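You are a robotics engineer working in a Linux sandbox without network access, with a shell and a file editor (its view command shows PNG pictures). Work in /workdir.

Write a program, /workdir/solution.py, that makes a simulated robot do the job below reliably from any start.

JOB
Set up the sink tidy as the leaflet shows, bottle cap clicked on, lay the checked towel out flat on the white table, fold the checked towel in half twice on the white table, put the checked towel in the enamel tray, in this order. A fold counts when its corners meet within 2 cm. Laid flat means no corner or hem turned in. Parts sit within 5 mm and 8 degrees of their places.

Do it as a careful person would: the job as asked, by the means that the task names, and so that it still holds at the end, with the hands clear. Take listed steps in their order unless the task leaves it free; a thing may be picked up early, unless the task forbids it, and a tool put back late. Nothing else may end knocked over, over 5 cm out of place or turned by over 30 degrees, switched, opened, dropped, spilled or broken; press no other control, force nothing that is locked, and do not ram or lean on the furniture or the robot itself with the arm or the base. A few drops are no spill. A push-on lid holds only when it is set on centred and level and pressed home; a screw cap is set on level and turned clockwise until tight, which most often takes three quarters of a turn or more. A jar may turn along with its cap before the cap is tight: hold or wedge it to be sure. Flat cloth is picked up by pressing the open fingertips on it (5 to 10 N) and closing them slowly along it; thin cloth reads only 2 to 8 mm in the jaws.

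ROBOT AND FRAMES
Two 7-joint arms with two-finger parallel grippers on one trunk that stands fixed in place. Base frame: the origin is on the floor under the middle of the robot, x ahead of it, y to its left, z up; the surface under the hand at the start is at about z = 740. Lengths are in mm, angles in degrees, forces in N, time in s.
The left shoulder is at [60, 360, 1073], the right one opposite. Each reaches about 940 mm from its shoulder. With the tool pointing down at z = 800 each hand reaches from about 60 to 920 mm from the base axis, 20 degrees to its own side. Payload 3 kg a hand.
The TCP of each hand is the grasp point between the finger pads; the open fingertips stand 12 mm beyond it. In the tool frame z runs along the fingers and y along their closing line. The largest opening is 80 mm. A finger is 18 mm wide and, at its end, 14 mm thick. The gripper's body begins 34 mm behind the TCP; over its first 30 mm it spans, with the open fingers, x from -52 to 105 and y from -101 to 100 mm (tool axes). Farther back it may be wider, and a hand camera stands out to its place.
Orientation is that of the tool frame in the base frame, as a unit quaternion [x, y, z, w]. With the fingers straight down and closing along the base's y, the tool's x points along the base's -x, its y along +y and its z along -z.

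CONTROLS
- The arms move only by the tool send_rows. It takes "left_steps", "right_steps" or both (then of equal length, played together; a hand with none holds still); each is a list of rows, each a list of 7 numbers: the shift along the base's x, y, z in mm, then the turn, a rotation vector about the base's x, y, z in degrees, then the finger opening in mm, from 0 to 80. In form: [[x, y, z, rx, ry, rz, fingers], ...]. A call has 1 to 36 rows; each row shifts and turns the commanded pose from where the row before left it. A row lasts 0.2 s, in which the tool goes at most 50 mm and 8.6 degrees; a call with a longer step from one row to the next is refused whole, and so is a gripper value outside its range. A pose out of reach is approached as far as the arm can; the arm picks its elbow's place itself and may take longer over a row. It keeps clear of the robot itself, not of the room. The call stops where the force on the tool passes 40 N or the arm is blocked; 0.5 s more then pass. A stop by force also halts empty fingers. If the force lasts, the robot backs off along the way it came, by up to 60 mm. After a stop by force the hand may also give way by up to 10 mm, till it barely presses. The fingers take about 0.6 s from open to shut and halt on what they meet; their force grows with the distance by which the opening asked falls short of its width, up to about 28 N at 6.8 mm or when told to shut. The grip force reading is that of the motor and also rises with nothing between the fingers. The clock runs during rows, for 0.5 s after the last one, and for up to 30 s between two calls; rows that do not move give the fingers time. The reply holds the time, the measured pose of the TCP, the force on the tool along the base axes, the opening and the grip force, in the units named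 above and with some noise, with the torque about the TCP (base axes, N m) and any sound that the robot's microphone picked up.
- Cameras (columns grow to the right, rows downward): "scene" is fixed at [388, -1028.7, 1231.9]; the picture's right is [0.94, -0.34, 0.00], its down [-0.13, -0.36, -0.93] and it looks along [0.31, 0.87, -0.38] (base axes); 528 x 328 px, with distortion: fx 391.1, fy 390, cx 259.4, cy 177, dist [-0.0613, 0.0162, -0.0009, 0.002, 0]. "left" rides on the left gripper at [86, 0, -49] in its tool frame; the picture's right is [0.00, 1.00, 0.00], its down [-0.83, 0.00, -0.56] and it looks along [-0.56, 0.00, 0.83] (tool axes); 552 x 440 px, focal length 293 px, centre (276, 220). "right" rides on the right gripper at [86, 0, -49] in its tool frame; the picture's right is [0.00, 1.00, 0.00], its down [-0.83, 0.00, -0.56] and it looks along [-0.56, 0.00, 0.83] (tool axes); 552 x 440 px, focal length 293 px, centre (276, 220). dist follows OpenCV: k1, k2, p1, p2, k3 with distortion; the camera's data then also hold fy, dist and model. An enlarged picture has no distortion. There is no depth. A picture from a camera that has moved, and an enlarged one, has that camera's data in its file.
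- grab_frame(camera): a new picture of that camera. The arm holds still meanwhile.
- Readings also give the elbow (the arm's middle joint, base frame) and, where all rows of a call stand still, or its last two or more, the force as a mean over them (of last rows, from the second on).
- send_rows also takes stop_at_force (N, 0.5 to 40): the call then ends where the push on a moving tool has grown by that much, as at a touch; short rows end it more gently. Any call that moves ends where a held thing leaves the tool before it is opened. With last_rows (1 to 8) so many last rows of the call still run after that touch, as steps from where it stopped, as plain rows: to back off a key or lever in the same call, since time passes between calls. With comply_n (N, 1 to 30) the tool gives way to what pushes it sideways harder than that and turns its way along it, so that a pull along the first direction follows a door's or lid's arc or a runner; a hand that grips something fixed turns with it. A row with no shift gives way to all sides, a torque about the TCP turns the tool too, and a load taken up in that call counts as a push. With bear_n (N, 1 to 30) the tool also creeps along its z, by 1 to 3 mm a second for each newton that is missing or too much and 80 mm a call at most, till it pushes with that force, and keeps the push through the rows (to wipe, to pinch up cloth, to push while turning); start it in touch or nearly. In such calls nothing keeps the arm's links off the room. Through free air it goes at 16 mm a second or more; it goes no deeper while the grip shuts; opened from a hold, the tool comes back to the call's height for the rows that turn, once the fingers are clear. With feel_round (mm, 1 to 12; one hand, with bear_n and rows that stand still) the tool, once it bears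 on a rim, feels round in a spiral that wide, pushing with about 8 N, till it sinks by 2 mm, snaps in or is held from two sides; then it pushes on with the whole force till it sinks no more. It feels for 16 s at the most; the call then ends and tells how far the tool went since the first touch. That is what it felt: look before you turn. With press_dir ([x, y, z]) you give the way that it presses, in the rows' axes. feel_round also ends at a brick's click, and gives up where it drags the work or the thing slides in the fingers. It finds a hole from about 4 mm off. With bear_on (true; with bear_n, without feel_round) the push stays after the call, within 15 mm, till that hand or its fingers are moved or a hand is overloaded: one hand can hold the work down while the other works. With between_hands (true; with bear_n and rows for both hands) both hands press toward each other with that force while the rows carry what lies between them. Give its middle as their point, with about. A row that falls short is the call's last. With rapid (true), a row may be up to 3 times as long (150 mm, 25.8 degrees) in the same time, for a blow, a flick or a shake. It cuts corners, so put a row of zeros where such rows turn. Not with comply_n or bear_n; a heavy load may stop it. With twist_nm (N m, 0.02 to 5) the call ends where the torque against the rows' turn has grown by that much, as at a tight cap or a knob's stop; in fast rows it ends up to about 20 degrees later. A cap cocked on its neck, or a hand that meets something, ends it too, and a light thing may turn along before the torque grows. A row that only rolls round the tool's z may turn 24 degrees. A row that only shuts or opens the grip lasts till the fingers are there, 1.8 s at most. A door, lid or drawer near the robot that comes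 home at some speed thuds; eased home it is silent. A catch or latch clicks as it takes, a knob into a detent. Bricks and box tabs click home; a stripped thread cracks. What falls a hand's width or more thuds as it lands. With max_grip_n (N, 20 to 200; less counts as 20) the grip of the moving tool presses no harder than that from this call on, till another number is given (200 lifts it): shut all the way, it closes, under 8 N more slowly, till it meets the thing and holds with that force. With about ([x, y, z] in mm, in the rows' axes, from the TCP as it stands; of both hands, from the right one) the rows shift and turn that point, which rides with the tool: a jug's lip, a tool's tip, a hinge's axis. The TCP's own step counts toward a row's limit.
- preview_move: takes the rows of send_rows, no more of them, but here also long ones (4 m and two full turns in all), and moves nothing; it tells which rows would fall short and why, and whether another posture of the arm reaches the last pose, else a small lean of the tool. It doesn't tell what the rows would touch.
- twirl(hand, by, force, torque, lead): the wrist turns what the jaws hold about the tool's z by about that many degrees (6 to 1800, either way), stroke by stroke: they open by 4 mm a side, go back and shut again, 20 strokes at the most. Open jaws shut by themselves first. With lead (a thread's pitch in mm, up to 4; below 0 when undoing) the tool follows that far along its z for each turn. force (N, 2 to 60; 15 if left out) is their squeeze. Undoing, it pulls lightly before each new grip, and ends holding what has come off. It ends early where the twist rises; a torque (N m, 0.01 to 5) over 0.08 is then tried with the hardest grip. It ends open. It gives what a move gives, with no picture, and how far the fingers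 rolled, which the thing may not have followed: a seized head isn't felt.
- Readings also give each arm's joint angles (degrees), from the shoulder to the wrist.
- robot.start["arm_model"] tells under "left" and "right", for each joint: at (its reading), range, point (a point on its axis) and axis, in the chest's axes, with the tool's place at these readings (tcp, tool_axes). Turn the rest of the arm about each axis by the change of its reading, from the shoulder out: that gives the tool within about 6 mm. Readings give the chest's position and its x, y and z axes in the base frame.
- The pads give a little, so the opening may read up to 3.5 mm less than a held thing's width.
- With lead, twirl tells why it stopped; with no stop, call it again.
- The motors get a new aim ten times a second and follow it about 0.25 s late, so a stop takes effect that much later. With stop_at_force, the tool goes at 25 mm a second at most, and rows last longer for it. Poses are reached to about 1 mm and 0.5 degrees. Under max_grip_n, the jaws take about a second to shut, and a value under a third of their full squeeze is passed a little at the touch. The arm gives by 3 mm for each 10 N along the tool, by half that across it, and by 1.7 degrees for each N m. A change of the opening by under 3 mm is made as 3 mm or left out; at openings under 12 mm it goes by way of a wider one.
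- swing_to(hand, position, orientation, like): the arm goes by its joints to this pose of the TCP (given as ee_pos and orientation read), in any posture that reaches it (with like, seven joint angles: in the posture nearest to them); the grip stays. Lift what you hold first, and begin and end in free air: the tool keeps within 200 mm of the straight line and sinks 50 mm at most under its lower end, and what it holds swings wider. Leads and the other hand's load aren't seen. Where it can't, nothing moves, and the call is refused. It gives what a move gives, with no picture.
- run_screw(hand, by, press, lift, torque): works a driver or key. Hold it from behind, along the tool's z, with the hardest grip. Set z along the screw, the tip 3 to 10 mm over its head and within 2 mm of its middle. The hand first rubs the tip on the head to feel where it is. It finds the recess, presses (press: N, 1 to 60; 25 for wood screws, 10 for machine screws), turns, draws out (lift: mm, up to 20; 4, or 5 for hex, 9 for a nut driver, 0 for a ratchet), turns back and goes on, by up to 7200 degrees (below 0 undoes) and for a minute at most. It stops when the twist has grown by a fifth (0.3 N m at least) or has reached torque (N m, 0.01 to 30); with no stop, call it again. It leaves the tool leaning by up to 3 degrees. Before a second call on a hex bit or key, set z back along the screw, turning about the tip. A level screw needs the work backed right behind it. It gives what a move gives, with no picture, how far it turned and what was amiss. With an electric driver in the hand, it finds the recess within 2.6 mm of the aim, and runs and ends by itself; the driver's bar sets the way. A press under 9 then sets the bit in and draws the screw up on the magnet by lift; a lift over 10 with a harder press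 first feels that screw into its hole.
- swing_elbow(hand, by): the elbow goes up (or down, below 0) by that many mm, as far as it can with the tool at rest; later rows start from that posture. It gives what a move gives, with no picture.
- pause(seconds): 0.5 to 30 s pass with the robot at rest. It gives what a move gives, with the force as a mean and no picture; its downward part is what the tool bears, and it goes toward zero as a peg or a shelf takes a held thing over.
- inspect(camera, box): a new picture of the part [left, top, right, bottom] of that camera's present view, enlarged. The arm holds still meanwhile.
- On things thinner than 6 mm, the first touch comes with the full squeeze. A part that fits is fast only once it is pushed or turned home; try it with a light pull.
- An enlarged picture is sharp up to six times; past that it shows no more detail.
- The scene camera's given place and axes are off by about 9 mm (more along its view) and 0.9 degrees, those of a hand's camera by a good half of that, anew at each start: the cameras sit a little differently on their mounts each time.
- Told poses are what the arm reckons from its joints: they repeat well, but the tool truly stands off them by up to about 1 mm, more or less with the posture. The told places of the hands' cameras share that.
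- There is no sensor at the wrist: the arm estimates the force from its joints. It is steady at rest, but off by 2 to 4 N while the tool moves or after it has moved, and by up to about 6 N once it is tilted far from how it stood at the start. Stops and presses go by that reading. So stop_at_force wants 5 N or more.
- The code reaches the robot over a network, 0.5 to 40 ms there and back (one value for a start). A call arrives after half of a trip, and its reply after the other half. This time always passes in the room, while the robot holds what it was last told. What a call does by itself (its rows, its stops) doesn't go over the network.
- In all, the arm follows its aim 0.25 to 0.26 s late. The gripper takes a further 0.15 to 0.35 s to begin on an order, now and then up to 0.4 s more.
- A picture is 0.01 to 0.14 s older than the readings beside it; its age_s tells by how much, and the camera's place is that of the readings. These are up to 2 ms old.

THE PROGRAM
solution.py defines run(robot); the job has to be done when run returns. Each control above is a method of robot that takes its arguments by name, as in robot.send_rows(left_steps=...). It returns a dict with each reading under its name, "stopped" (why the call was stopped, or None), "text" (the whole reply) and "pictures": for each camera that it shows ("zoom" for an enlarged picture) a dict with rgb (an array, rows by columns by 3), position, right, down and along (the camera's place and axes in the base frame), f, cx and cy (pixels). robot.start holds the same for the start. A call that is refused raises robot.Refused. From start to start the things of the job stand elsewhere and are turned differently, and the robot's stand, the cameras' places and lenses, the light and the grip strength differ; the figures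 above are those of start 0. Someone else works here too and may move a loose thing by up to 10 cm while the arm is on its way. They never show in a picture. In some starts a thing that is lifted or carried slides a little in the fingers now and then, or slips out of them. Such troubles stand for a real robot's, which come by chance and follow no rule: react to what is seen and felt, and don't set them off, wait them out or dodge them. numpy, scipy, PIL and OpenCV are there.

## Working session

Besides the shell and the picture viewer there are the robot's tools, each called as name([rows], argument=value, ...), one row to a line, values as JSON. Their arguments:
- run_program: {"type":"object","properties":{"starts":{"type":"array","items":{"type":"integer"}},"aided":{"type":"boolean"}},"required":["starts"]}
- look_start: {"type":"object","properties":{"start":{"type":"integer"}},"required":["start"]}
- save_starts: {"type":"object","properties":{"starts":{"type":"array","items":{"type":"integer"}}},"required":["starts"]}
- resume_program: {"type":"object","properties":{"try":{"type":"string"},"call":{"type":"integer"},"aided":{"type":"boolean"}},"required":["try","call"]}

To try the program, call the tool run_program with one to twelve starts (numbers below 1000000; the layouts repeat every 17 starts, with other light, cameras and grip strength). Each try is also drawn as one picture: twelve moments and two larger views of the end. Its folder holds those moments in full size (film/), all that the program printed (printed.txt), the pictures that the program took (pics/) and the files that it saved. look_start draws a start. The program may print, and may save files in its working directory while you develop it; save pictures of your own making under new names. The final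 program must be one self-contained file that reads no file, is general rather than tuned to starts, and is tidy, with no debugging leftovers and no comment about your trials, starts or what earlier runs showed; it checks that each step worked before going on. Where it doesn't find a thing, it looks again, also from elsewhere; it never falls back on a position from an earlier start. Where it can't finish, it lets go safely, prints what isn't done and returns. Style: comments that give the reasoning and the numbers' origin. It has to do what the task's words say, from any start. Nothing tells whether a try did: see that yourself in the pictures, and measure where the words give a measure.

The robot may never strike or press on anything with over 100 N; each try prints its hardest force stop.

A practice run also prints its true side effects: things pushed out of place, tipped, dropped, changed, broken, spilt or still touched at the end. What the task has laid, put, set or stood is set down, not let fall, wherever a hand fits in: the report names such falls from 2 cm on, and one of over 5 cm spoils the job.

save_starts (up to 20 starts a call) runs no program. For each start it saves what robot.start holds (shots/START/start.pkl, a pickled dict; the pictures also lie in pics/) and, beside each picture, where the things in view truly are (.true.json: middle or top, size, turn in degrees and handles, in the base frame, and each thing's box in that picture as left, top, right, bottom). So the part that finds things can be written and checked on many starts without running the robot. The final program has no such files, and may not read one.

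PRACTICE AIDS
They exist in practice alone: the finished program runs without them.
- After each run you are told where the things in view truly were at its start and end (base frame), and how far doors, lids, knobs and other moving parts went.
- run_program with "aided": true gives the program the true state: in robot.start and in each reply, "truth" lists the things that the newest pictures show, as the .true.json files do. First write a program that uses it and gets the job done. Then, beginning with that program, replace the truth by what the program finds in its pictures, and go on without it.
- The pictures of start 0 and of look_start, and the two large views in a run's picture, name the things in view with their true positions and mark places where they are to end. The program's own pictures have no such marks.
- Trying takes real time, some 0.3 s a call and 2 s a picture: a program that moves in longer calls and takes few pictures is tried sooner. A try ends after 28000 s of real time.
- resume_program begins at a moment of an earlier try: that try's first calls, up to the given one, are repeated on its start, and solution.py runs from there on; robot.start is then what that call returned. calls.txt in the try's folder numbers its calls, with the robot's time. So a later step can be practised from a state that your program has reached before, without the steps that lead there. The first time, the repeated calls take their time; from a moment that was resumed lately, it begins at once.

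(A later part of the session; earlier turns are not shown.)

```bash
cd /workdir; cat dev/h0.py src/c1_shapes.py src/c2_view.py src/c4_cloth.py
```

```text
NAMES = {'tidy': 'sink tidy', 'sponge': 'dish sponge', 'cup': 'brush cup', 'brush': 'pot brush', 'bottle': 'soap bottle', 'cap': 'bottle cap', 'tray': 'enamel tray', 'leaflet': 'sink tidy leaflet'}
W = {}
def see(rig, hand, tag):
    view = View(snap(rig, hand, tag), rig.width(hand), MOUNT[hand])
    for k, n in NAMES.items():
        for t in rig.state['truth']:
            if t['name'] != n: continue
            p = np.array([*t['centre'][:2], t['foot_top_z'][0], t['yaw'], 0, 0], float)
            if k == 'leaflet': p[:2] -= 96 * heading(p[3] + 90)
            if k in W and np.linalg.norm(p[:2] - W[k][:2]) > 6 and not tag.startswith(k): log('   MOVED', k, W[k], p, tag)
            if t['tilt'] > 2: log('   TILT', k, t['tilt'], tag)
            W[k] = p
    truth(rig)
    return view
MOUNT = {h: np.zeros(6) for h in HANDS}
SEAT = {'sponge': (0, 36, 6), 'cup': (-39, -16, 6), 'brush': (-39, -16, 10), 'bottle': (39, -16, 6), 'cap': (39, -16, 106)}
GRIP = {'sponge': (54, 45, 36), 'cup': (62, 76, 64), 'brush': (90, 56, 44), 'bottle': (112, 48, 40), 'cap': (16, 54, 44)}
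ENTRY = {'sponge': 32, 'cup': 32, 'brush': 72, 'bottle': 32, 'cap': 120}
def seat(name):
    t = W['tidy']; x, y, z = SEAT[name]
    return np.r_[t[:2] + x * heading(t[3]) + y * heading(t[3] + 90), TABLE + z, t[3], 0, 0]
def others(*names): return {k: v for k, v in W.items() if k not in names}
def plan(name):
    h = 'right'; src, dst = W[name], seat(name); height, wide, narrow = GRIP[name]
    flat = name == 'sponge'
    def best(place, opening, yaws, rolls, pitch, along):
        xy = place[:2] + along * heading(place[3]); mid = middle_yaw(h, xy)
        P = np.array([pose(xy, place[2] + height, wrap(place[3] + y, mid), pitch, r) for y in yaws for r in rolls])
        c = np.minimum(clearance(P, hand_points(opening), others(name)), 16)
        ok = np.array([in_reach(h, p) and in_reach(h, p + [0, 0, 130, 0, 0, 0]) for p in P])
        off = np.abs(P[:, 3] - mid)
        s = np.where(ok, c, -999) - np.abs(P[:, 3] - mid + 30) / 60 - np.maximum(off - 145, 0) / 3 - np.abs(P[:, 5]) / 4
        if flat: s -= np.abs(wrap(P[:, 3] - place[3], 0, 180)) / 5
        return s.max(), P[s.argmax()], c[s.argmax()]
    plans = []
    around = np.arange(0, 360, 10)
    for pitch in (0, 12, -12, 22, 32):
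        for along in (0, -22, 22) if flat else (0,):
            for yaw in (0, 180) if flat else around if name == 'bottle' else (None,):
                if yaw is None: a, b = best(src, wide, around, [0], pitch, 0), best(dst, narrow, around, [0], pitch, 0)
                else:
                    a = best(src, wide, yaw + np.array([0, -10, 10, -20, 20] if flat else [0]), (0, -9, 9, -18, 18) if flat else [0], pitch, along)
                    b = best(dst, narrow, [yaw], [0], pitch, along)
                plans.append((min(a[0], b[0]) + 0.2 * max(a[0], b[0]) - abs(pitch) * 0.2 - abs(along) / 8, a[1], b[1], a[2], b[2], along))
    best = max(plans, key=lambda p: p[0])
    log('  plan', name, np.round(best[1]), np.round(best[2]), np.round(best[3:], 1))
    return best[1:3]
def travel(rig, hand, goal, load=None, skip=(), step=45):
    start = rig.aim[hand]; pts = hand_points(max(rig.grip[hand], 40))
    if load is not None: pts = np.vstack([pts, load])
    for z in np.arange(max(start[2], goal[2]), 1200, 15):
        a, b = start.copy(), goal.copy(); a[2] = b[2] = z
        way = np.linspace(a, b, 14)
        if clearance(way[1:-1], pts, others(*skip)).min() > (6 if load is not None else 20): break
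    return rig.move({hand: a, 'step': step}, {hand: b, 'step': step}, {hand: goal, 'step': step})
def orbit(rig, hand, target, distance, count, tag, pitches=(0, 15, -12, 30, 42), spread=135):
    c = [viewpoint(hand, target, distance, y, pitches, W) for y in middle_yaw(hand, target) + np.arange(-spread, spread + 1, 15)]
    c = [p for p in c if p is not None]
    idx = np.unique(np.linspace(0, len(c) - 1, count).round().astype(int))
    if abs(c[-1][3] - rig.aim[hand][3]) < abs(c[0][3] - rig.aim[hand][3]): idx = idx[::-1]
    rig.grip[hand] = 80; views = []
    for i in idx: travel(rig, hand, c[i]); rig.unwind(hand); views.append(see(rig, hand, tag))
    return views
def assemble(rig):
    h = 'right'
    V = orbit(rig, h, W['tidy'][:3] + [0, 0, 32], 240, 4, 'tidy_orbit'); fit('tidy', W['tidy'], V, others('tidy'), (0, 1, 3), (16, 9, 4, 2.5, 2, 2), MOUNT[h])
    for name in SEAT:
        orbit(rig, h, W[name][:3] + [0, 0, 40], 230, 3, name + '_orbit', (-12, 0, 15, 30, 42) if name == 'bottle' else (0, 15, -12, 30, 42), 120)
        A, B = plan(name); height, wide, narrow = GRIP[name]
        rig.grip[h] = wide
        travel(rig, h, A + [0, 0, 70, 0, 0, 0]); see(rig, h, name + '_hover')
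        if np.linalg.norm(W[name][:2] - A[:2]) > 2:
            A, B = plan(name); travel(rig, h, A + [0, 0, 70, 0, 0, 0])
        rig.move({h: A + [0, 0, 20, 0, 0, 0], 'step': 25}, {h: A, 'step': 10}); see(rig, h, name + '_open')
        rig.jaws([h], [19 if name == 'sponge' else 0]); say(rig, name + ' gripped', [h]); see(rig, h, name + '_shut')
        r = PROFILES[name][0][0] if name in PROFILES else 0
        foot = np.array([[*(r * heading(a)), 0] for a in range(0, 360, 30)]) if r else grid([-42, 0, 42], [-12, 12], [0]) @ Rotation.from_euler('z', W['tidy'][3], degrees=True).as_matrix().T
        load = attitude(B).inv().apply(foot + np.r_[seat(name)[:2] - B[:2], -height])
        if A[5]: rig.go(h, A + [0, 0, 25, 0, 0, 0], 15)
        over = B.copy(); over[2] = TABLE + ENTRY[name] + 9 + height
        travel(rig, h, over, load, (name,), 30); see(rig, h, name + '_over'); say(rig, 'over', [h])
        err = seat(name) - W[name]; log('   error', err[:2].round(1), round(wrap(err[3])), 'z', W[name][2] - rig.aim[h][2] + height)
        if np.abs(err[:2]).max() > 1.2: B[:2] += err[:2]; over[:2] += err[:2]; rig.go(h, over)
        if name == 'cap':
            rig.go(h, B - [0, 0, 12, 0, 0, 0], 2, stop_at_force=8); say(rig, 'touch', [h])
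            st = rig.shift([h], (0, 0, -14), 1.5, stop_at_force=28); say(rig, 'pressed', [h]); log(rig.state['text'][-300:])
        else:
            rig.go(h, B - [0, 0, 3, 0, 0, 0], 4, stop_at_force=8); say(rig, f'in (want {B[2]})', [h])
        see(rig, h, name + '_in')
        rig.jaws([h], [narrow]); rig.go(h, np.r_[rig.aim[h][:2], 945, rig.aim[h][3:]]); see(rig, h, name + '_done')
        err = seat(name) - W[name]; log('   SEATED', name, err[:3].round(1).tolist(), round(wrap(err[3])))
        if np.abs(err[:3]).max() > 3: print('BAD', name, err[:3].round())

# A thing's place is (x, y, z of its foot, yaw, pitch, roll). Round things are given by their outline
# (radius, height) from the foot up, the others by length, width and height.
PROFILES = {
    'cup': [(26.8, 0), (26.8, 66)],
    'brush': [(19.5, 0), (20, 16), (21, 34), (18, 37), (9, 46), (9, 72), (14.7, 84), (14.5, 95), (11, 100), (4, 101)],
    'bottle': [(26.3, 0), (26.5, 83.5), (10.7, 100), (10.7, 114)],
    'cap': [(14.4, 0), (14.6, 13), (13, 17), (4.5, 19), (4.5, 27)]}
BLOCKS = {'tidy': (156, 110, 32), 'sponge': (84, 22.4, 57.4), 'tray': (232, 316, 26)}
HOLES, HOLE_RADIUS = ((-39, -16), (39, -16)), 28.0
CUP_BORE = 25.7
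SLOT, SLOT_SIZE = (0, 36), (88, 25.5)
LEAFLET_LEAN = 0.5  # mm back for each mm up


def axes_of(place):
    return Rotation.from_euler('ZYX', place[3:], degrees=True).as_matrix()


def to_base(place, points):
    return points @ axes_of(place).T + place[:3]


def to_own(place, points):
    return (points - place[:3]) @ axes_of(place)


def grid(xs, ys, zs):
    return np.array(np.meshgrid(xs, ys, zs)).reshape(3, -1).T


def circle(count):
    return heading(np.arange(count) * 360 / count).T


def distance_to(name, place, points):
    """Signed distances of points from a thing."""
    x, y, up = np.moveaxis(to_own(place, points), -1, 0)
    if name in PROFILES:
        outline = np.array(PROFILES[name], float)
        chain = np.vstack([[0, 0], outline, [0, outline[-1, 1]]])
        out = np.hypot(x, y)
        gaps = []
        for (r, h), (dr, dh) in zip(chain, np.diff(chain, axis=0)):
            share = np.clip(((out - r) * dr + (up - h) * dh) / (dr * dr + dh * dh), 0, 1)
            gaps.append(np.hypot(out - r - share * dr, up - h - share * dh))
        inside = out < np.interp(up, outline[:, 1], outline[:, 0], left=0, right=0)
        return np.min(gaps, axis=0) * np.where(inside, -1, 1)
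    if name == 'leaflet':  # its place is the middle of its lower edge; an A3 sheet
        beyond = np.array([np.abs(x) - 210, (LEAFLET_LEAN * up - y) * 0.9, up - 265])
    else:
        length, width, top = BLOCKS[name]
        beyond = np.array([np.abs(x) - length / 2, np.abs(y) - width / 2, np.abs(up - top / 2) - top / 2])
    return np.linalg.norm(np.maximum(beyond, 0), axis=0) + np.minimum(beyond.max(axis=0), 0)


def line_edge(start, end, margin):
    """Rows of (point, direction) along a straight edge, its ends left out."""
    start, end = np.array(start, float), np.array(end, float)
    length = np.linalg.norm(end - start)
    way = (end - start) / length
    return [np.r_[start + s * way, way] for s in np.arange(margin, length - margin + 0.1, max(3, length / 40))]


def ring_edge(middle, radius, height, directions):
    return [np.r_[middle + radius * d, height, -d[1], d[0], 0] for d in directions]


def frame_edges(middle, size, height):
    corners = [np.r_[np.add(middle, np.multiply(size, sign) / 2), height]
               for sign in ((-1, -1), (1, -1), (1, 1), (-1, 1))]
    return [row for k in range(4) for row in line_edge(corners[k - 1], corners[k], 4)]


def block_outline(size, eye, margin):
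    """The edges of a box between a face that the eye sees and one that it does not."""
    middle, half = np.array([0, 0, size[2] / 2]), np.array(size) / 2
    rows = []
    for along, a, b in ((0, 1, 2), (1, 2, 0), (2, 0, 1)):
        for sign_a, sign_b in ((-1, -1), (-1, 1), (1, -1), (1, 1)):
            if (sign_a * (eye - middle)[a] > half[a]) != (sign_b * (eye - middle)[b] > half[b]):
                ends = np.tile(half, (2, 1))
                ends[:, [a, b]] *= sign_a, sign_b
                ends[0, along] *= -1
                rows += line_edge(*(ends + middle), margin)
    return rows


def round_outline(profile, eye):
    """Where the lines of sight graze a turned thing: on its flanks, and on the rings where flanks meet."""
    outline = np.array(profile, float)
    steps = np.diff(outline, axis=0)
    normals = np.vstack([[0, -1], [unit(np.array([dh, -dr])) for dr, dh in steps], [0, 1]])
    rows = []
    for start, step, (out, up) in zip(outline, steps, normals[1:]):
        count = int(np.ceil(np.linalg.norm(step) / 4))
        for radius, height in start + np.outer((np.arange(count) + 0.5) / count, step):
            cosine = (radius - up * (eye[2] - height) / out) / max(np.hypot(*eye[:2]), 1e-6)
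            for side in (-1, 1) if abs(cosine) < 1 else ():
                d = heading(bearing(eye) + side * np.degrees(np.arccos(cosine)))
                rows.append(np.r_[radius * d, height, unit(np.r_[step[0] * d, step[1]])])
    for k, (radius, height) in enumerate(outline):
        around = circle(int(radius * 2.2))
        seen = [out * (around @ eye[:2] - radius) + up * (eye[2] - height) > 0 for out, up in normals[k:k + 2]]
        if normals[k + 1, 1] > normals[k, 1]:
            rows += ring_edge(np.zeros(2), radius, height, around[seen[0] != seen[1]])
    return rows


def edges_of(name, eye):
    """Rows of (point, direction), in the thing's frame, of the edges that show from the eye."""
    if name == 'tidy':
        length, width, top = BLOCKS[name]
        rows = frame_edges((0, 0), (length, width), top) + frame_edges(SLOT, SLOT_SIZE, top)
        rows += [row for hole in HOLES for row in ring_edge(np.array(hole), HOLE_RADIUS, top, circle(48))]
    elif name in BLOCKS:
        rows = block_outline(BLOCKS[name], eye, 25 if name == 'tray' else 5)
    else:
        rows = round_outline(PROFILES[name], eye)
    if name == 'cup':  # the rim's inner edge shows far better than its outer one
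        top = PROFILES[name][-1][1]
        rows = [row for row in rows if row[2] < top] + ring_edge(np.zeros(2), CUP_BORE, top, circle(60))
    return np.array(rows)
class View:
    """A picture of a hand's camera."""

    def __init__(self, picture, opening, mount):
        self.rgb = picture['rgb'].astype(np.float32)
        self.focal, self.centre = picture['f'], np.array([picture['cx'], picture['cy']]) - 0.5
        self.told_eye = np.array(picture['position'], float)
        self.told_axes = np.array([picture['right'], picture['down'], picture['along']], float).T
        self.tone = np.log(cv2.GaussianBlur(self.rgb, (0, 0), 0.7) + 40)
        self.colours = {}
        self.correct(mount)
        self.free = self.outside_fingers(opening)

    def correct(self, mount):
        """The mount is the camera's true shift (mm) and turn (degrees) from its told place, in its own axes."""
        self.eye = self.told_eye + self.told_axes @ mount[:3]
        self.axes = self.told_axes @ Rotation.from_rotvec(mount[3:], degrees=True).as_matrix()

    def project(self, points):
        seen = (points - self.eye) @ self.axes
        return seen[..., :2] / np.maximum(seen[..., 2:], 1) * self.focal + self.centre

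    def rays(self, pixels):
        return np.c_[(pixels - self.centre) / self.focal, np.ones(len(pixels))] @ self.axes.T

    def outside_fingers(self, opening):
        free = np.ones(self.rgb.shape[:2], np.float32)
        free[:3] = free[-3:] = free[:, :3] = free[:, -3:] = 0
        for side in (-1, 1):
            finger = np.vstack([grid([-11, 11], side * (opening / 2 + np.array([-1.5, 17])), [13, -12]),
                                grid([-14, 14], side * (opening / 2 + np.array([6, 42])), [-36])])
            hull = self.project(((finger - CAMERA_AT) @ CAMERA_AXES) @ self.told_axes.T + self.told_eye)
            cv2.fillConvexPoly(free, cv2.convexHull(hull.astype(np.int32)), 0)
        return free

    def shows(self, points, things):
        """Which points are in the picture, and hidden neither by the fingers nor by the things."""
        shown = sample(self.free, self.project(points)[None])[0] > 0.99
        toward = self.eye - points
        toward /= np.linalg.norm(toward, axis=1, keepdims=True)
        sight = points[:, None] + toward[:, None] * np.arange(7, 150, 5)[:, None]
        for name, (place, margin) in things.items():
            shown &= distance_to(name, place, sight).min(axis=1) > margin
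        return shown

    def colour(self, name):
        """How much each pixel has the named colour (0 to 1), with the table taken as white."""
        if name not in self.colours:
            smooth = cv2.GaussianBlur(self.rgb, (0, 0), 0.6)
            bright = smooth.sum(axis=2)
            white = np.median(smooth[bright >= np.percentile(bright, 70)], axis=0)
            red, green, blue = np.moveaxis(smooth / white, -1, 0)
            total = red + green + blue + 0.08
            excess = {'red': np.minimum(red - green - 0.13 * total, red - green - 2 * (green - blue)) / total * 8,
                      'blue': ((blue - red) / total - 0.04) * 20}[name]
            self.colours[name] = np.clip(excess + 0.5, 0, 1).astype(np.float32)
        return self.colours[name]

    def contrast(self, pixels, normals):
        """How sharply the colour changes across the normals, at the pixels."""
        return np.linalg.norm(sample(self.tone, pixels + 0.6 * normals) - sample(self.tone, pixels - 0.6 * normals),
                              axis=-1)


def sample(image, pixels):
    pixels = pixels.astype(np.float32)
    return cv2.remap(image, pixels[..., 0], pixels[..., 1], cv2.INTER_LINEAR)


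def match_edges(view, name, place, others, span):
    """Pairs the thing's edge points with the picture's edges. A wide span looks for one shift of the whole
    outline, a narrow one searches across each edge. Gives rows of (own point, pixel, normal, contrast)."""
    edges = edges_of(name, to_own(place, view.eye))
    points = to_base(place, edges[:, :3])
    shown = view.shows(points, {**{other: (at, 2.0) for other, at in others.items()}, name: (place, -0.8)})
    if shown.sum() < 8:
        return np.empty((0, 8))
    edges, points = edges[shown], points[shown]
    pixels = view.project(points)
    along = view.project(points + edges[:, 3:] @ axes_of(place).T) - pixels
    along /= np.linalg.norm(along, axis=1, keepdims=True) + 1e-9
    normals = along[:, ::-1] * [1, -1]
    if span > 6:
        shifts = grid(*[np.arange(-span, span + 1)] * 2, [0])[:, :2]
        score = np.sqrt(view.contrast(pixels[:, None] + shifts, normals[:, None])).mean(axis=0)
        return np.c_[edges[:, :3], pixels + shifts[score.argmax()], normals, np.ones(len(pixels))]
    offsets = np.arange(-span - 0.5, span + 0.6, 0.5)
    across = pixels[:, None] + offsets[:, None] * normals[:, None]
    contrast = sum(view.contrast(across + k * along[:, None], normals[:, None]) for k in (-1.2, 0, 1.2)) / 3
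    before, at, after = contrast[:, :-2], contrast[:, 1:-1], contrast[:, 2:]
    peaks = np.where((at > before) & (at >= after), at * np.exp(-(offsets[1:-1] / span) ** 2), 0)
    best = np.arange(len(peaks)), peaks.argmax(axis=1)
    fine = 0.25 * (before - after)[best] / np.minimum((before - 2 * at + after)[best], -1e-6)
    found = pixels + (offsets[1:-1][best[1]] + np.clip(fine, -0.3, 0.3))[:, None] * normals
    return np.c_[edges[:, :3], found, normals, np.where(peaks[best] > 0, at[best], 0)]


def fit(name, place, views, others, free, spans=(9, 4, 2.5, 2), mount=None):
    """Fits the free components of a thing's place to the edges in the views, and the camera's mount if one
    is given (it is changed in place). Gives the place and the share of the outline that was met."""
    place, free = place.copy(), list(free)
    for span in spans:
        matches = [match_edges(view, name, place, others, span) for view in views]
        weights = np.minimum(np.concatenate(matches)[:, 7] / 0.25, 1)
        if len(weights) < 15:
            return place, 0.0
        first = place[free]

        def misses(values):
            place[free] = values[:len(free)]
            if mount is not None:
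                mount[:] = values[len(free):]
                for view in views:
                    view.correct(mount)
            return np.concatenate([((view.project(to_base(place, m[:, :3])) - m[:, 3:5]) * m[:, 5:7]).sum(axis=1)
                                   for view, m in zip(views, matches)])

        def cost(values):
            miss = misses(values)
            # The small terms hold what the pictures leave open; mounts are off by about 3 mm and 0.3 degrees.
            return np.r_[weights * miss / (1 + (miss / (0.25 * span)) ** 2) ** 0.25,
                         (values[:len(free)] - first) * 0.02,
                         values[len(free):] / np.repeat([3, 0.3], 3) if mount is not None else []]

        miss = misses(least_squares(cost, np.r_[first, mount if mount is not None else []], max_nfev=15).x)
    return place, float(np.mean((np.abs(miss) < 1.3) & (weights > 0.25)))
class Cloth:
    """The towel's outline on the table, as a map with one cell for each mm."""
    ORIGIN, SHAPE = np.array([150, -450]), (900, 1250)

    def __init__(self, view, height=2):
        cells = np.dstack([*(np.indices(self.SHAPE) + self.ORIGIN[:, None, None]), np.full(self.SHAPE, TABLE + height)])
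        pixels = view.project(cells)
        self.seen = sample(view.free, pixels) > 0.99
        red = ((sample(view.colour('red'), pixels) > 0.5) & self.seen).astype(np.uint8)
        red = cv2.morphologyEx(red, cv2.MORPH_OPEN, np.ones((3, 3), np.uint8))
        # The pale stripes between the red checks are 12 mm wide.
        whole = cv2.morphologyEx(red, cv2.MORPH_CLOSE, cv2.getStructuringElement(cv2.MORPH_ELLIPSE, (31, 31)))
        outlines = cv2.findContours(whole, cv2.RETR_EXTERNAL, cv2.CHAIN_APPROX_NONE)[0]
        self.mask = np.zeros(self.SHAPE, np.uint8)
        self.area = 0
        if outlines:
            outline = max(outlines, key=cv2.contourArea)
            cv2.fillPoly(self.mask, [outline], 1)
            self.area = int(self.mask.sum())
            self.outline = (outline[:, 0, ::-1] + self.ORIGIN).astype(float)
            self.middle = np.array(ndimage.center_of_mass(self.mask)) + self.ORIGIN
            count, _, stats, centres = cv2.connectedComponentsWithStats(red & self.mask)
            self.checks = count - 1
            self.squares = centres[(stats[:, 4] > 640) & (stats[:, 4] < 1050), ::-1] + self.ORIGIN
            self.whole = self.seen[cv2.dilate(self.mask, np.ones((7, 7), np.uint8)) > 0].all()
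            self.turn = wrap(-cv2.minAreaRect(outline)[2], 0, 90)
            self.ahead, self.left = heading(self.turn), heading(self.turn + 90)
            self.size = np.ptp(self.outline @ np.c_[self.ahead, self.left], axis=0)

    def corner(self, ahead, left):
        """The corner on the far (1) or near (-1), and the left (1) or right (-1) side."""
        return self.outline[np.argmax(self.outline @ (ahead * self.ahead + left * self.left))]

    def covers(self, points):
        cells = np.clip(np.round(points - self.ORIGIN).astype(int), 0, np.subtract(self.SHAPE, 1))
        return self.mask[cells[..., 0], cells[..., 1]] > 0

    def edge(self, near, outward):
        """How far the cloth reaches beyond a point near its edge (below 0: it ends before the point)."""
        steps = np.arange(-70, 70)
        on = self.covers(near + np.outer(steps, outward))
        return steps[on][-1] if on.any() else steps[0]

    def spot_along(self, near, outward, opening, inset=10):
        """Where fingers that close along the edge stand with both tips on the cloth."""
        along = np.array([-outward[1], outward[0]])
        reach = min(self.edge(near + side * (opening / 2 + 2) * along, outward) for side in (-1, 0, 1))
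        return near + (reach - inset) * outward


PITCH = 40.0


def weave(cloth, seed):
    """Numbers the whole checks by (row, column), going from neighbour to neighbour from the one nearest to seed."""
    squares = cloth.squares
    found = {(0, 0): np.linalg.norm(squares - seed, axis=1).argmin()}
    queue = [(0, 0)]
    for row, column in queue:
        for step in ((1, 0), (-1, 0), (0, 1), (0, -1)):
            guess = squares[found[row, column]] + PITCH * (step[0] * cloth.ahead + step[1] * cloth.left)
            miss = np.linalg.norm(squares - guess, axis=1)
            cell = row + step[0], column + step[1]
            if miss.min() < 11 and cell not in found and miss.argmin() not in found.values():
                found[cell] = miss.argmin()
                queue.append(cell)
    cells = np.array(list(found)) - np.min(list(found), axis=0)
    net = np.full((*cells.max(axis=0) + 1, 2), np.nan)
    net[cells[:, 0], cells[:, 1]] = squares[list(found.values())]
    return net
```

```bash
cd /workdir; cat dev/h3.py dev/lib.py dev/pk.py dev/mk.sh dev/res.sh; ls runs/030_start7 runs/030_start7/film
```

```text
def bear(rig, spots, force, layers=1):
    """spots: hand -> pose; goes down and presses"""
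    hands = list(spots)
    at = lambda z: {h: np.r_[spots[h][:2], z, spots[h][3:]] for h in hands}
    rig.move(at(820), {**at(795), 'step': 13})
    zero = {h: rig.force(h)[2] for h in hands}
    rig.move({**at(754 + 2 * layers), 'step': 11})
    done = set(); hist = []
    for k in range(14):
        lack = {h: force - (rig.force(h)[2] - zero[h]) for h in hands}; hist.append([round(float(force - v), 1) for h, v in lack.items()])
        done |= {h for h in hands if lack[h] < 0.5}
        if len(done) == len(hands): break
        rig.move({h: rig.aim[h] - np.r_[0, 0, np.clip((lack[h] + 0.5) / 3.8, 0.6, 2.5), 0, 0, 0] for h in hands if h not in done})
    log('   bear', hist[-2:], [round(rig.aim[h][2], 1) for h in hands], [rig.state[h + '_torque'] for h in hands])
    return {h: rig.aim[h][2] for h in hands}
def approach(rig, spots, opening):
    rig.grip.update({h: opening for h in spots})
    if 'right' in spots: rig.go('right', leaned('right', np.r_[spots['right'][:2], 980, spots['right'][3:]])); rig.unwind('right')
    else: rig.go('right', pose((480, -380), 1060, 45))
    rig.move({h: np.r_[rig.aim[h][:2], max(rig.aim[h][2], 940), rig.aim[h][3:]] for h in spots}, {h: leaned(h, np.r_[g[:2], 940, g[3:]]) for h, g in spots.items()})
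    for h in spots: rig.unwind(h)
def take(rig, spots, opening, force, tag, layers=1, inward=None):
    approach(rig, spots, opening); hands = list(spots)
    for k in range(3):
        z = bear(rig, spots, force, layers)
        rig.jaws(hands, [0], max_grip_n=20)
        rig.move({**{h: rig.aim[h] + [0, 0, 20, 0, 0, 0] for h in hands}, 'step': 10}, max_grip_n=200)
        log('   held', tag, [rig.width(h) for h in hands])
        miss = [h for h in hands if rig.width(h) <= 0.9]
        if not miss: return z
        print('miss', tag, end='; ')
        rig.shift(hands, (0, 0, -16), 9); rig.jaws(hands, [opening])
        for h in miss: spots[h][:2] += 7 * unit(inward - spots[h][:2])
        rig.shift(hands, (0, 0, 60))
    raise GiveUp('miss ' + tag)
def up(rig, hands): rig.shift(hands, (0, 0, 30), 15); rig.shift(hands, (0, 0, 150))
def to_z(rig, z, gap, step=4): rig.move({**{h: np.r_[rig.aim[h][:2], z[h] + gap, rig.aim[h][3:]] for h in z}, 'step': step})
def overview(rig, xy, name, height=2, distance=470):
    rig.grip.update(left=80, right=80)
    rig.go('left', pose((440, 620), 1020, -45))
    rig.unwind('right'); goal = viewpoint('right', np.r_[xy, TABLE], distance, 180, (22, 14, 30, 6), {}); rig.go('right', goal)
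    if np.abs(rig.aim['right'] - goal).max() > 5:
        rig.call('swing_to', hand='right', position=goal[:3].tolist(), orientation=attitude(goal).as_quat().tolist(), like=upright_joints('right', goal).tolist()); rig.aim['right'] = goal
    for h in HANDS: rig.unwind(h)
    c = Cloth(see(rig, 'right', name), height); t = tw(rig, name)
    log('   cloth', c.area, c.checks, c.whole, c.size.round(), round(c.turn), [c.corner(*s).tolist() for s in ((-1, -1), (1, -1), (1, 1), (-1, 1))])
    return c, t
def state(c): t = TRUTH['checked towel']; return f"{t['lies_open']} z{t['top_z']:.0f} a{c.area // 1000} n{c.checks}"
def spread4(t): return round(max(np.linalg.norm(a - b) for a in t for b in t))
def slide(rig, to):
    t = W['tray']; p = t[:2] + 116 * heading(t[3]); h = 'left'; rig.grip[h] = 24
    travel(rig, h, pose(p, 900, t[3] + 90)); rig.unwind(h)
    rig.move({h: pose(p, 800, t[3] + 90)}, {h: pose(p, 766, t[3] + 90), 'step': 17})
    rig.jaws([h], [0]); rig.shift([h], (*(to - t[:2]), 0), 22)
    rig.jaws([h], [24]); rig.shift([h], (0, 0, 200)); see(rig, h, ''); log('   tray', W['tray'], to, t[3])
def pair(xy, z, half, turn, step, roll=0, pitch=0):
    d = half * heading(turn)
    return {'left': leaned('left', pose(xy + d, z, turn - 180, pitch, -roll)), 'right': leaned('right', pose(xy - d, z, turn, pitch, roll)), 'step': step}
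SIDES = (('left', 1), ('right', -1))
def far_spots(c, flap): return {h: pose(c.spot_along(c.corner(1, side) - flap * c.ahead, side * c.left, 40), 750, c.turn - side * 90) for h, side in SIDES}
def draw_near(rig, c):
    G = far_spots(c, 26)
    need = next(d for d in range(0, 300, 5) if all(in_reach(h, G[h] - [d - 12, 0, 0, 0, 0, 0]) for h in G))
    if need <= 12: return False
    p = (c.corner(-1, 1) + c.corner(-1, -1)) / 2 + 60 * c.ahead; h = 'right'
    approach(rig, {h: pose(p, 760, c.turn)}, 70)
    rig.move({h: pose(p, 810, c.turn)}, {h: pose(p, 760, c.turn), 'step': 15}); rig.jaws([h], [0], max_grip_n=20)
    rig.move({h: pose(p - [need + 5, 0], 766, c.turn), 'step': 15}); print('near', need, rig.width(h), end=' '); rig.jaws([h], [60], max_grip_n=200); up(rig, [h])
    return True
def spread(rig, c, hem, yc, V, front):
    """the far hem ends at x = hem"""
    flap = V['flap']; G = far_spots(c, flap)
    z = take(rig, G, 40, 7, 'corner', 1, c.middle)
    half = max(170, np.linalg.norm(G['left'][:2] - G['right'][:2]) / 2 - 10)
    two = lambda x, z, step: pair(np.array([x, yc]), z, half, 90, step)
    rig.shift(HANDS, (-20, 0, 50), 20)
    first, stop = front - 15, hem - flap
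    rig.move(two(560, 1120, 30)); half = 205; rig.move(two(560, 1120, 12), stop_at_force=10)
    pull = lambda: (rig.force('right')[1] - rig.force('left')[1]) / 2
    hist = []
    for half in range(220, 256, 5):
        rig.move(two(560, 1120, 5)); hist.append(round(float(pull()), 1))
        if hist[-1] - min(hist) > 3: break
    log('   stretch', half, hist); half -= 4; rev = V['rev']
    rig.move(two(first, 1110, 25), two(first, 1030, 20), two(stop - 100, 825, 22), two(stop, 762 + rev, 12), two(stop - rev, 759, 6))
    to_z(rig, z, V['gap']); rig.jaws(HANDS, [44], max_grip_n=20)
    if V['pull']: rig.shift(HANDS, (V['pull'], 0, 0), 8)
    up(rig, HANDS)
def smooth(rig, c, end, way, wide=5, inset=13):
    G = {h: leaned(h, pose(c.corner(end, side) - inset * end * c.ahead - 14 * side * c.left, 750, 0 if end > 0 else -side * 90)) for h, side in SIDES}
    approach(rig, G, 0); bear(rig, G, 4)
    rig.move({**{h: rig.aim[h] + np.r_[way * end * c.ahead + side * wide * c.left, 0, 0, 0, 0] for h, side in SIDES}, 'step': 8})
    up(rig, HANDS)
def release(rig, z, kind, v):
    if kind == 'push': to_z(rig, z, 12); rig.jaws(HANDS, [24]); rig.shift(HANDS, (*(18 * v), 4), 8)
    if kind == 'wipe': to_z(rig, z, 12); rig.jaws(HANDS, [40]); rig.shift(HANDS, (*(65 * v), 4), 8)
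    if kind == 'open': to_z(rig, z, 10); rig.jaws(HANDS, [80])
    up(rig, HANDS)
def rel(t, b): return ((t - t.mean(0))[:, :2] @ np.c_[heading(b), heading(b + 90)]).round().astype(int).tolist()
def jog(rig, h, edge, push, way, overlap, force, layers=1):
    """edge: point on the overhanging edge; push: unit vector inward"""
    yaw = wrap(bearing(push), middle_yaw(h, edge) + (30 if h == 'left' else -30), 180)
    G = {h: pose(edge + (overlap - 9) * push, 752, yaw)}
    if h == 'right': rig.go('left', pose((440, 620), 1020, -45))
    approach(rig, G, 0); bear(rig, G, force, layers); see(rig, h, 'jog')
    rig.shift([h], (*(way * push), 0), 3); see(rig, h, 'jogged'); up(rig, [h])
def offs(t): return (t[3] - t[0])[:2].astype(int).tolist(), (t[2] - t[1])[:2].astype(int).tolist()
def towel(rig, V):
    front = TRUTH['white table']['top'][0] - 365; near = np.clip(380, front + 35, front + 60)
    left = max([rect(W['tidy'], (156, 110), W['tidy'][3])[:, 1].max()] + [W[k][1] + 30 for k in SEAT])
    yc = max(left + 345, 100)
    home = W['tray'].copy()
    rig.go('left', pose((480, 420), 1080, 0))
    views = orbit(rig, 'right', W['tidy'][:3] + [0, 0, 32], 240, 4, ''); fit('tidy', W['tidy'], views, others('tidy'), (0, 1, 3), (16, 9, 4, 2.5, 2, 2), MOUNT['right'])
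    rig.go('right', pose((480, -380), 1060, 45))
    need = yc + 290 - rect(home, (235, 320), home[3])[:, 1].min()
    if need > 0: slide(rig, home[:2] + [0, need])
    c, t = overview(rig, np.array(TRUTH['checked towel']['corners']).mean(0)[:2], 'pleated')
    if draw_near(rig, c): c, t = overview(rig, c.middle - [60, 0], 'pleated')
    mid = np.array([near + 172, yc])
    spread(rig, c, near + 320, yc, V, front)
    c, t = overview(rig, mid, 'pass'); print('pass', state(c), end='; ')
    for end, way in V['drags']:
        smooth(rig, c, end, way, 5, 13)
        c, t = overview(rig, c.middle + [end * way, 0], 'drag'); print('drag', state(c), [round(np.linalg.norm(t[i] - t[i - 1])) for i in range(4)], end='; ')
    print()
    if c.area < 160000: return
    f, n = (c.corner(1, 1) + c.corner(1, -1)) / 2, (c.corner(-1, 1) + c.corner(-1, -1)) / 2
    u = unit(f - n); a = bearing(u); f, n = c.spot_along(f, u, 50), c.spot_along(n, -u, 50)
    log('   middles', f.round(1), n.round(1), (t[1] + t[2])[:2] / 2, (t[0] + t[3])[:2] / 2)
    half = np.linalg.norm(f - n) / 2; m = (f + n) / 2
    z = take(rig, {'left': pose(f, 870, a - 180), 'right': pose(n, 870, a)}, 50, 9, 'middle1', 1, m)
    x = max(front + 215, 560); y0 = yc - 150; row = lambda y, z, step: pair(np.array([x, y]), z, half, 0, step)
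    rig.move(pair(m, 830, half, a, 15), pair(m, 1030, half, a, 20), row(y0 - 25, 1030, 15)); snap(rig, 'scene'); t = tw(rig, 'hang1'); print('hang', t[3] - t[0], t[2] - t[1], end=' ')
    rig.move(row(y0 - 20, 1005, 12), row(y0 + 20, 985, 12), row(y0 + 205, 790, 15), row(y0 + 245, 768, 8))
    release(rig, z, 'push', heading(90))
    look = lambda name: overview(rig, np.array([x, y0 + 128]), name, 3, 450)
    c, t = look('fold1'); print('FOLD1', offs(t), state(c))
    if c.area < 70000: return
    for k in range(2):
        t = t.astype(float); u = unit(t[1, :2] - t[0, :2]); v = np.array([-u[1], u[0]]); skew = (t[3] - t[0] + t[2] - t[1])[:2] @ u / 2
        if skew > 6:
            p = t[0, :2] + 30 * v; t0 = t
            jog(rig, 'right', p - c.edge(p, -u) * u, u, skew - 2, V['overlap'], V['jf']); c, t = look('jog1'); print('  jog', V['overlap'], V['jf'], offs(t), 'bottom', (t - t0)[2:, :2].ravel().astype(int), end='')
        near_o, far_o = (t[3] - t[0])[:2] @ v, (t[2] - t[1])[:2] @ v
        if max(near_o, far_o) > 9:
            p = t[1, :2] - 35 * u if far_o > near_o else t[0, :2] + 35 * u; t0 = t
            jog(rig, 'right', p - c.edge(p, -v) * v, v, max(near_o, far_o) - 3, V['overlap'], V['jf']); c, t = look('jog2'); print('  hem', offs(t), 'bottom', (t - t0)[2:, :2].ravel().astype(int), end='')
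    print()
    l, r = (c.corner(1, 1) + c.corner(-1, 1)) / 2, (t[0] + t[1])[:2] / 2
    v = unit(l - r); u = heading(bearing(v) - 90); l, r = l + V['off'][0] * u, r + V['off'][1] * u; v = unit(l - r); a = bearing(v)
    l = c.spot_along(l, v, 80, 20); r = c.spot_along(r, -v, 80, 16)
    half = np.linalg.norm(l - r) / 2; m = (l + r) / 2
    z = take(rig, {'left': pose(l, 870, a - 180), 'right': pose(r, 870, a)}, 80, V['f2'], 'middle2', 2, m)
    last = np.array([max(front + 110, 500), max(left + 220, 40)]); v = heading(180); R = V['roll']; low = max(775, 748 + 101 * np.sin(np.radians(R)) - 34 * np.cos(np.radians(R)))
    row = lambda s, z, step, roll=-R: pair(last + s * v, z, half, 90, step, roll)
    rig.move(pair(m, 830, half, a, 15), pair(m, 950, half, a, 20), row(-200, 950, 18, 0)); snap(rig, 'scene', 'hang2'); t = tw(rig, 'hang2'); print('hang', rel(t, 90), t[:, 2] - t[:, 2].min(), end=' ')
    rig.go('left', row(-200, 950, 18)['left']) if 0 else rig.move(row(-200, 950, 18))
    rig.move(row(-195, 900, 12), row(-150, 875, 12), row(-75, low + 20, 13), row(-30, low, 8)); snap(rig, 'scene', 'laid2'); t = tw(rig, 'laid2'); print('laid', rel(t, 90), end=' ')
    if R < 25: release(rig, z, 'push', v)
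    else: rig.jaws(HANDS, [30]); rig.shift(HANDS, (*(55 * v), 6), 8); rig.move(row(40, 950, 30, 0))
    c, t = overview(rig, last - 70 * v, 'fold2', 6, 340); print('FOLD2', R, V['off'], spread4(t), rel(t, 90), state(c))
    if spread4(t) > 45: return
    rig.go('right', pose((480, -380), 1060, 45))
    h = 'left'; b = home[3] + 90; w = heading(b + 90); goal = home[:2] - 225 * w; goal[0] = max(goal[0], front + 160)
    G = {h: pose(c.middle, 870, c.turn)}; approach(rig, G, 80); bear(rig, G, 6, 4)
    rig.go(h, pose(c.middle + [25, 0], rig.aim[h][2], b - 90), 4); rig.go(h, pose(goal, rig.aim[h][2], b - 90), 14); up(rig, [h])
    c, t = overview(rig, goal, 'turned', 6, 340); print('turned', spread4(t), rel(t, b), end=' ')
    rig.go('right', pose((480, -380), 1060, 45))
    if need > 0: slide(rig, home[:2])
    u = heading(c.turn); w = heading(c.turn + 90); p = c.middle + 86 * w; p = p + c.edge(p, w) * w
    pin = V['pin']; G = {h: pose(p - pin * w + 30 * w, 870, c.turn, 0, 4)}
    approach(rig, G, 60); z = bear(rig, G, 8, 4); see(rig, h, 'pinned')
    steps = [[*(-3 * w), 0, 0, 0, 0, 60.0 - 6 * k] for k in range(1, 11)]
    rig.call('send_rows', left_steps=[[float(x) for x in r] for r in steps] + [[0.0] * 7] * 3); rig.aim[h][:2] -= 30 * w; rig.grip[h] = 0
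    rig.shift([h], (0, 0, 45), 10); see(rig, h, 'regrip'); print('regrip', pin, rig.width(h), spread4(tw(rig, 'regrip')), end=' ')
    t = W['tray']; b = t[3] + 90; v = heading(b + 90)
    rig.move({h: pose(t[:2] - 117 * v, 815, b), 'step': 12}, {h: pose(t[:2] + 55 * v, 810, b), 'step': 12}, {h: pose(t[:2] + 80 * v, 776, b), 'step': 8})
    snap(rig, 'scene', 'hang3'); rig.jaws([h], [36]); up(rig, [h])
    rig.go(h, viewpoint(h, t[:3], 340, 0, (20, 12, 4), {})); c = Cloth(see(rig, h, 'loaded'), 8); t = tw(rig, 'loaded'); print('LOADED', spread4(t), rel(t, b), state(c))
TIDYX = [501, 646, 609, 547, 568, 578, 513, 502, 617, 607, 581, 556, 569, 422, 651, 461, 671]
ORDER = [1, 4, 7, 12, 13, 15, 0, 3, 6, 8, 9, 11, 16, 2, 5, 10, 14]
def run(robot):
    rig = Rig(robot); truth(rig)
    try:
        rig.move({'left': pose((540, 380), 1120, 0, 20), 'right': pose((520, -340), 1120, 0, 20)})
        see(rig, 'right', ''); see(rig, 'left', '')
        rig.move({'left': pose((660, 260), 1100, 0, 12), 'right': pose((680, -340), 1100, 0, 12)})
        see(rig, 'right', ''); see(rig, 'left', '')
        k = ORDER.index(TIDYX.index(int(W['tidy'][0])))
        roll, off = ((45, (0, 0)), (0, (13, 13)), (60, (0, 0)), (45, (0, 0)))[k // 2 % 4]
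        V = dict(roll=roll, off=off, f2=16, pin=(30, 40)[k % 2], overlap=(5, 8)[k % 2], jf=3, flap=26, rev=22, gap=2, pull=0, drags=[(1, 50)])
        towel(rig, V)
    except GiveUp as e: print('GAVE UP', e)
import glob,pickle,os,sys,time
for f in ['a_head']+[os.path.basename(g)[:-3] for g in sorted(glob.glob('/workdir/src/c*.py'))]:
    exec(compile(open(f'/workdir/src/{f}.py').read(),f,'exec'))
np.set_printoptions(precision=2,suppress=True,linewidth=170)
NAMES = {'tidy': 'sink tidy', 'sponge': 'dish sponge', 'cup': 'brush cup', 'brush': 'pot brush', 'bottle': 'soap bottle', 'cap': 'bottle cap', 'tray': 'enamel tray', 'leaflet': 'sink tidy leaflet'}
def load(pat, mounts=None):
    out=[]
    for f in sorted(glob.glob(pat)):
        d=pickle.load(open(f,'rb')); s=d['state']
        h=min(HANDS,key=lambda h:np.linalg.norm(np.subtract(s[h+'_ee_pos'],d['pic']['position'])))
        v=View(d['pic'],s[h+'_grip_width'],mounts[h] if mounts else np.zeros(6)); v.hand=h; v.file=f; v.state=s; v.T={}; v.truth={t['name']:t for t in d['truth'] or []}
        for k,n in NAMES.items():
            t=v.truth.get(n)
            if t:
                p=np.array([*t['centre'][:2],t['foot_top_z'][0],t['yaw'],0,0],float)
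                if k=='leaflet': p[:2]-=96*heading(p[3]+90)
                v.T[k]=p
        out.append(v)
    return out
def draw(v,name,place,others={},zoom=3,size=130):
    e=edges_of(name,to_own(place,v.eye)); P=to_base(place,e[:,:3]); sh=v.shows(P,{**{o:(a,2.0) for o,a in others.items()},name:(place,-0.8)})
    p=v.project(P); c=(p.min(0)+p.max(0))/2-size/2
    M=np.array([[zoom,0,-c[0]*zoom],[0,zoom,-c[1]*zoom]])
    im=cv2.warpAffine(np.ascontiguousarray((v.rgb*(0.6+0.4*v.free[...,None]))[:,:,::-1]).astype(np.uint8),M,(int(size*zoom),)*2,flags=cv2.INTER_CUBIC)
    for q,s in zip((p-c)*zoom,sh):
        if s: cv2.circle(im,tuple(np.round(q).astype(int)),1,(255,0,255),-1)
    return im
def show(ims,cols):
    ims=list(ims)
    while len(ims)%cols: ims.append(ims[0]*0)
    cv2.imwrite('/workdir/tmp/a.png',np.vstack([np.hstack(ims[i:i+cols]) for i in range(0,len(ims),cols)]))
def mounts_of(run):
    f=run+'/mounts.npy'
    if os.path.exists(f): return dict(zip(HANDS,np.load(f)))
    M={}
    for h,n in (('left','tray'),('right','tidy')):
        V=load(f'{run}/*_{n}_orbit.pkl'); M[h]=np.zeros(6)
        if not V: continue
        T={}; [T.update(v.T) for v in V]
        t0=time.process_time()
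        p,q=fit(n,T[n]+[2,-2,0,1,0,0],V,{k:T[k] for k in T if k!=n},(0,1,3),(16,9,4,2.5,2,2),M[h])
        print(run,n,len(V),'err',(p-T[n])[[0,1,3]],'q',round(q,2),'mount',M[h],round(time.process_time()-t0,1))
    np.save(f,[M[h] for h in HANDS]); return M
import sys,glob,pickle,cv2,numpy as np,os
# usage: pk.py cols scale glob...
cols=int(sys.argv[1]); sc=float(sys.argv[2]); ims=[]
for g in sys.argv[3:]:
  for f in sorted(glob.glob(g)):
    im=pickle.load(open(f,'rb'))['pic']['rgb'][:,:,::-1] if f.endswith('pkl') else cv2.imread(f)
    c=np.zeros((440,552,3),np.uint8); h,w=min(440,im.shape[0]),min(552,im.shape[1]); c[:h,:w]=im[:h,:w]
    c=cv2.resize(c,None,fx=sc,fy=sc,interpolation=cv2.INTER_AREA if sc<1 else cv2.INTER_CUBIC)
    cv2.putText(c,f.split('/')[1][4:]+' '+os.path.basename(f)[:-4],(5,14),0,0.45,(0,255,255),1); ims.append(c)
while len(ims)%cols: ims.append(ims[0]*0)
cv2.imwrite('tmp/a.png',np.vstack([np.hstack(ims[i:i+cols]) for i in range(0,len(ims),cols)]))
#!/bin/bash
cd /workdir; F=""; for a in "$@"; do F="$F dev/$a.py"; done; cat src/a_head.py src/b_rig.py src/c*.py src/d_plan.py src/z_dbg.py $F > solution.py; python3 -m py_compile solution.py; date
#!/bin/sh
grep -E "STOP|SHORT|refused" runs/$1_start*/log.txt | sed 's/runs.\(...\)_start//; s/.log.txt//' | cut -c1-${2:-170}
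runs/030_start7:
010_pleated.pkl
011_held.pkl
012_opened.pkl
013_pass.pkl
014_drag.pkl
015_fold1.pkl
016_hang2.pkl
017_fold2.pkl
019_pinned.pkl
020_closing.pkl
021_shut.pkl
022_regrip.pkl
023_hang3.pkl
024_loaded.pkl
calls.txt
film
film.png
log.txt
pics
printed.txt
solution.py

runs/030_start7/film:
00_0s.png
01_20s.png
02_40s.png
03_65s.png
04_88s.png
05_111s.png
06_132s.png
07_159s.png
08_191s.png
09_228s.png
10_270s.png
11_296s.png
```

View /workdir/start0/pics/000_scene.png

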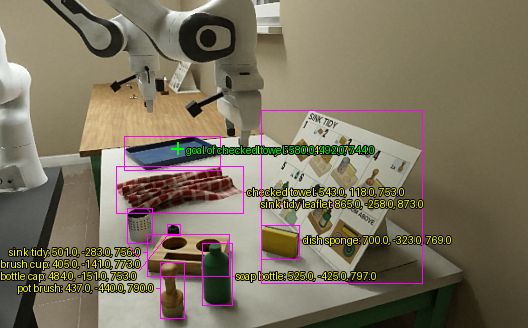

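```bash
cd /workdir; for s in 0 1 4 7 9 12 13 15; do echo "== $s"; cat runs/030_start$s/printed.txt; echo; done; python3 dev/pk.py 4 0.7 'runs/030_start7/01[0-7]*.pkl' 'runs/030_start7/019*.pkl' 'runs/030_start7/02[0-4]*.pkl'
```

```text
== 0
pass 0.96 z769 a170 n133 [512, 348, 489, 331] 93; drag 0.97 z758 a173 n134 [511, 352, 484, 346]; 
FOLD1 [-2  7] [5 4] 0.51 z755 a90 n70
hang2 [[1, 18], [-26, 22], [7, -16], [19, -25]] FOLD2 -10 95 [[-10, 2], [-50, 0], [18, -12], [44, 10]] 0.27 z771 a45 n40

== 1
near 80 3.0 pass 0.93 z759 a166 n131 [512, 345, 496, 306] 89; drag 0.93 z759 a166 n131 [512, 345, 496, 306]; 
FOLD1 [ 0 -1] [-31  -3] 0.53 z759 a92 n79
hang2 [[11, 36], [-19, -7], [8, -13], [-1, -17]] FOLD2 0 76 [[30, 13], [-34, -29], [8, 4], [-3, 12]] 0.28 z775 a48 n38

== 4
pass 0.95 z771 a169 n132 [511, 348, 506, 316] 93; drag 0.96 z762 a172 n136 [513, 353, 506, 329]; 
FOLD1 [ 0 -5] [-31  -5] 0.53 z758 a93 n77
hang2 [[20, 40], [8, 25], [-5, -29], [-22, -35]] FOLD2 0 74 [[33, 28], [17, -3], [-19, -17], [-32, -7]] 0.29 z776 a50 n44

== 7
pass 0.98 z751 a175 n140 [512, 348, 500, 346] 95; drag 1.0 z745 a178 n140 [509, 353, 512, 351]; 
FOLD1 [-2  9] [3 9] 0.52 z756 a89 n71
hang2 [[-13, 14], [-7, 6], [11, -12], [10, -10]] FOLD2 -3 53 [[-39, 8], [13, -2], [12, -8], [13, 1]] 0.25 z777 a43 n33
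regrip (60, 76, 0, 10) 5.1 hang3 [[-5, 32], [6, -7], [0, -12], [-2, -13]] LOADED 25 [[-2, 14], [7, -2], [-2, -10], [-2, -1]] 0.26 z773 a45 n38

== 9
pass 0.95 z772 a169 n133 [513, 346, 483, 308] 93; drag 0.97 z757 a173 n133 [512, 349, 491, 315]; 
FOLD1 [ 0 -3] [-33  -6] 0.54 z759 a93 n79
hang2 [[-14, 15], [-12, -6], [18, 11], [9, -21]] FOLD2 -10 74 [[-18, -4], [-26, -17], [40, 19], [4, 2]] 0.3 z769 a49 n42

== 12
pass 0.98 z759 a176 n140 [509, 348, 494, 344] 94; drag 0.99 z747 a179 n140 [511, 353, 510, 351]; 
FOLD1 [-2  8] [3 7] 0.52 z756 a90 n72
hang2 [[10, 6], [-28, 21], [10, -12], [9, -14]] FOLD2 -3 52 [[8, 2], [-32, -16], [12, 6], [13, 10]] 0.27 z776 a46 n36
regrip (35, 56, -1, 8) 3.9 hang3 [[30, -13], [-31, 30], [1, -8], [0, -9]] LOADED 77 [[33, 2], [-41, -19], [4, 1], [4, 15]] 0.28 z778 a50 n40

== 13
pass 0.9 z769 a161 n127 [451, 344, 488, 302] 87; drag 0.94 z764 a168 n132 [454, 352, 490, 329]; 
FOLD1 [  0 -10] [-15  32] 0.5 z769 a89 n70
hang2 [[10, 3], [-8, 14], [15, -4], [-17, -13]] FOLD2 -6 87 [[6, 58], [-24, -13], [16, -16], [2, -28]] 0.29 z777 a52 n47

== 15
near 55 8.1 pass 0.89 z772 a159 n124 [511, 239, 477, 317] 85; drag 0.9 z760 a160 n126 [517, 239, 468, 338]; 
```

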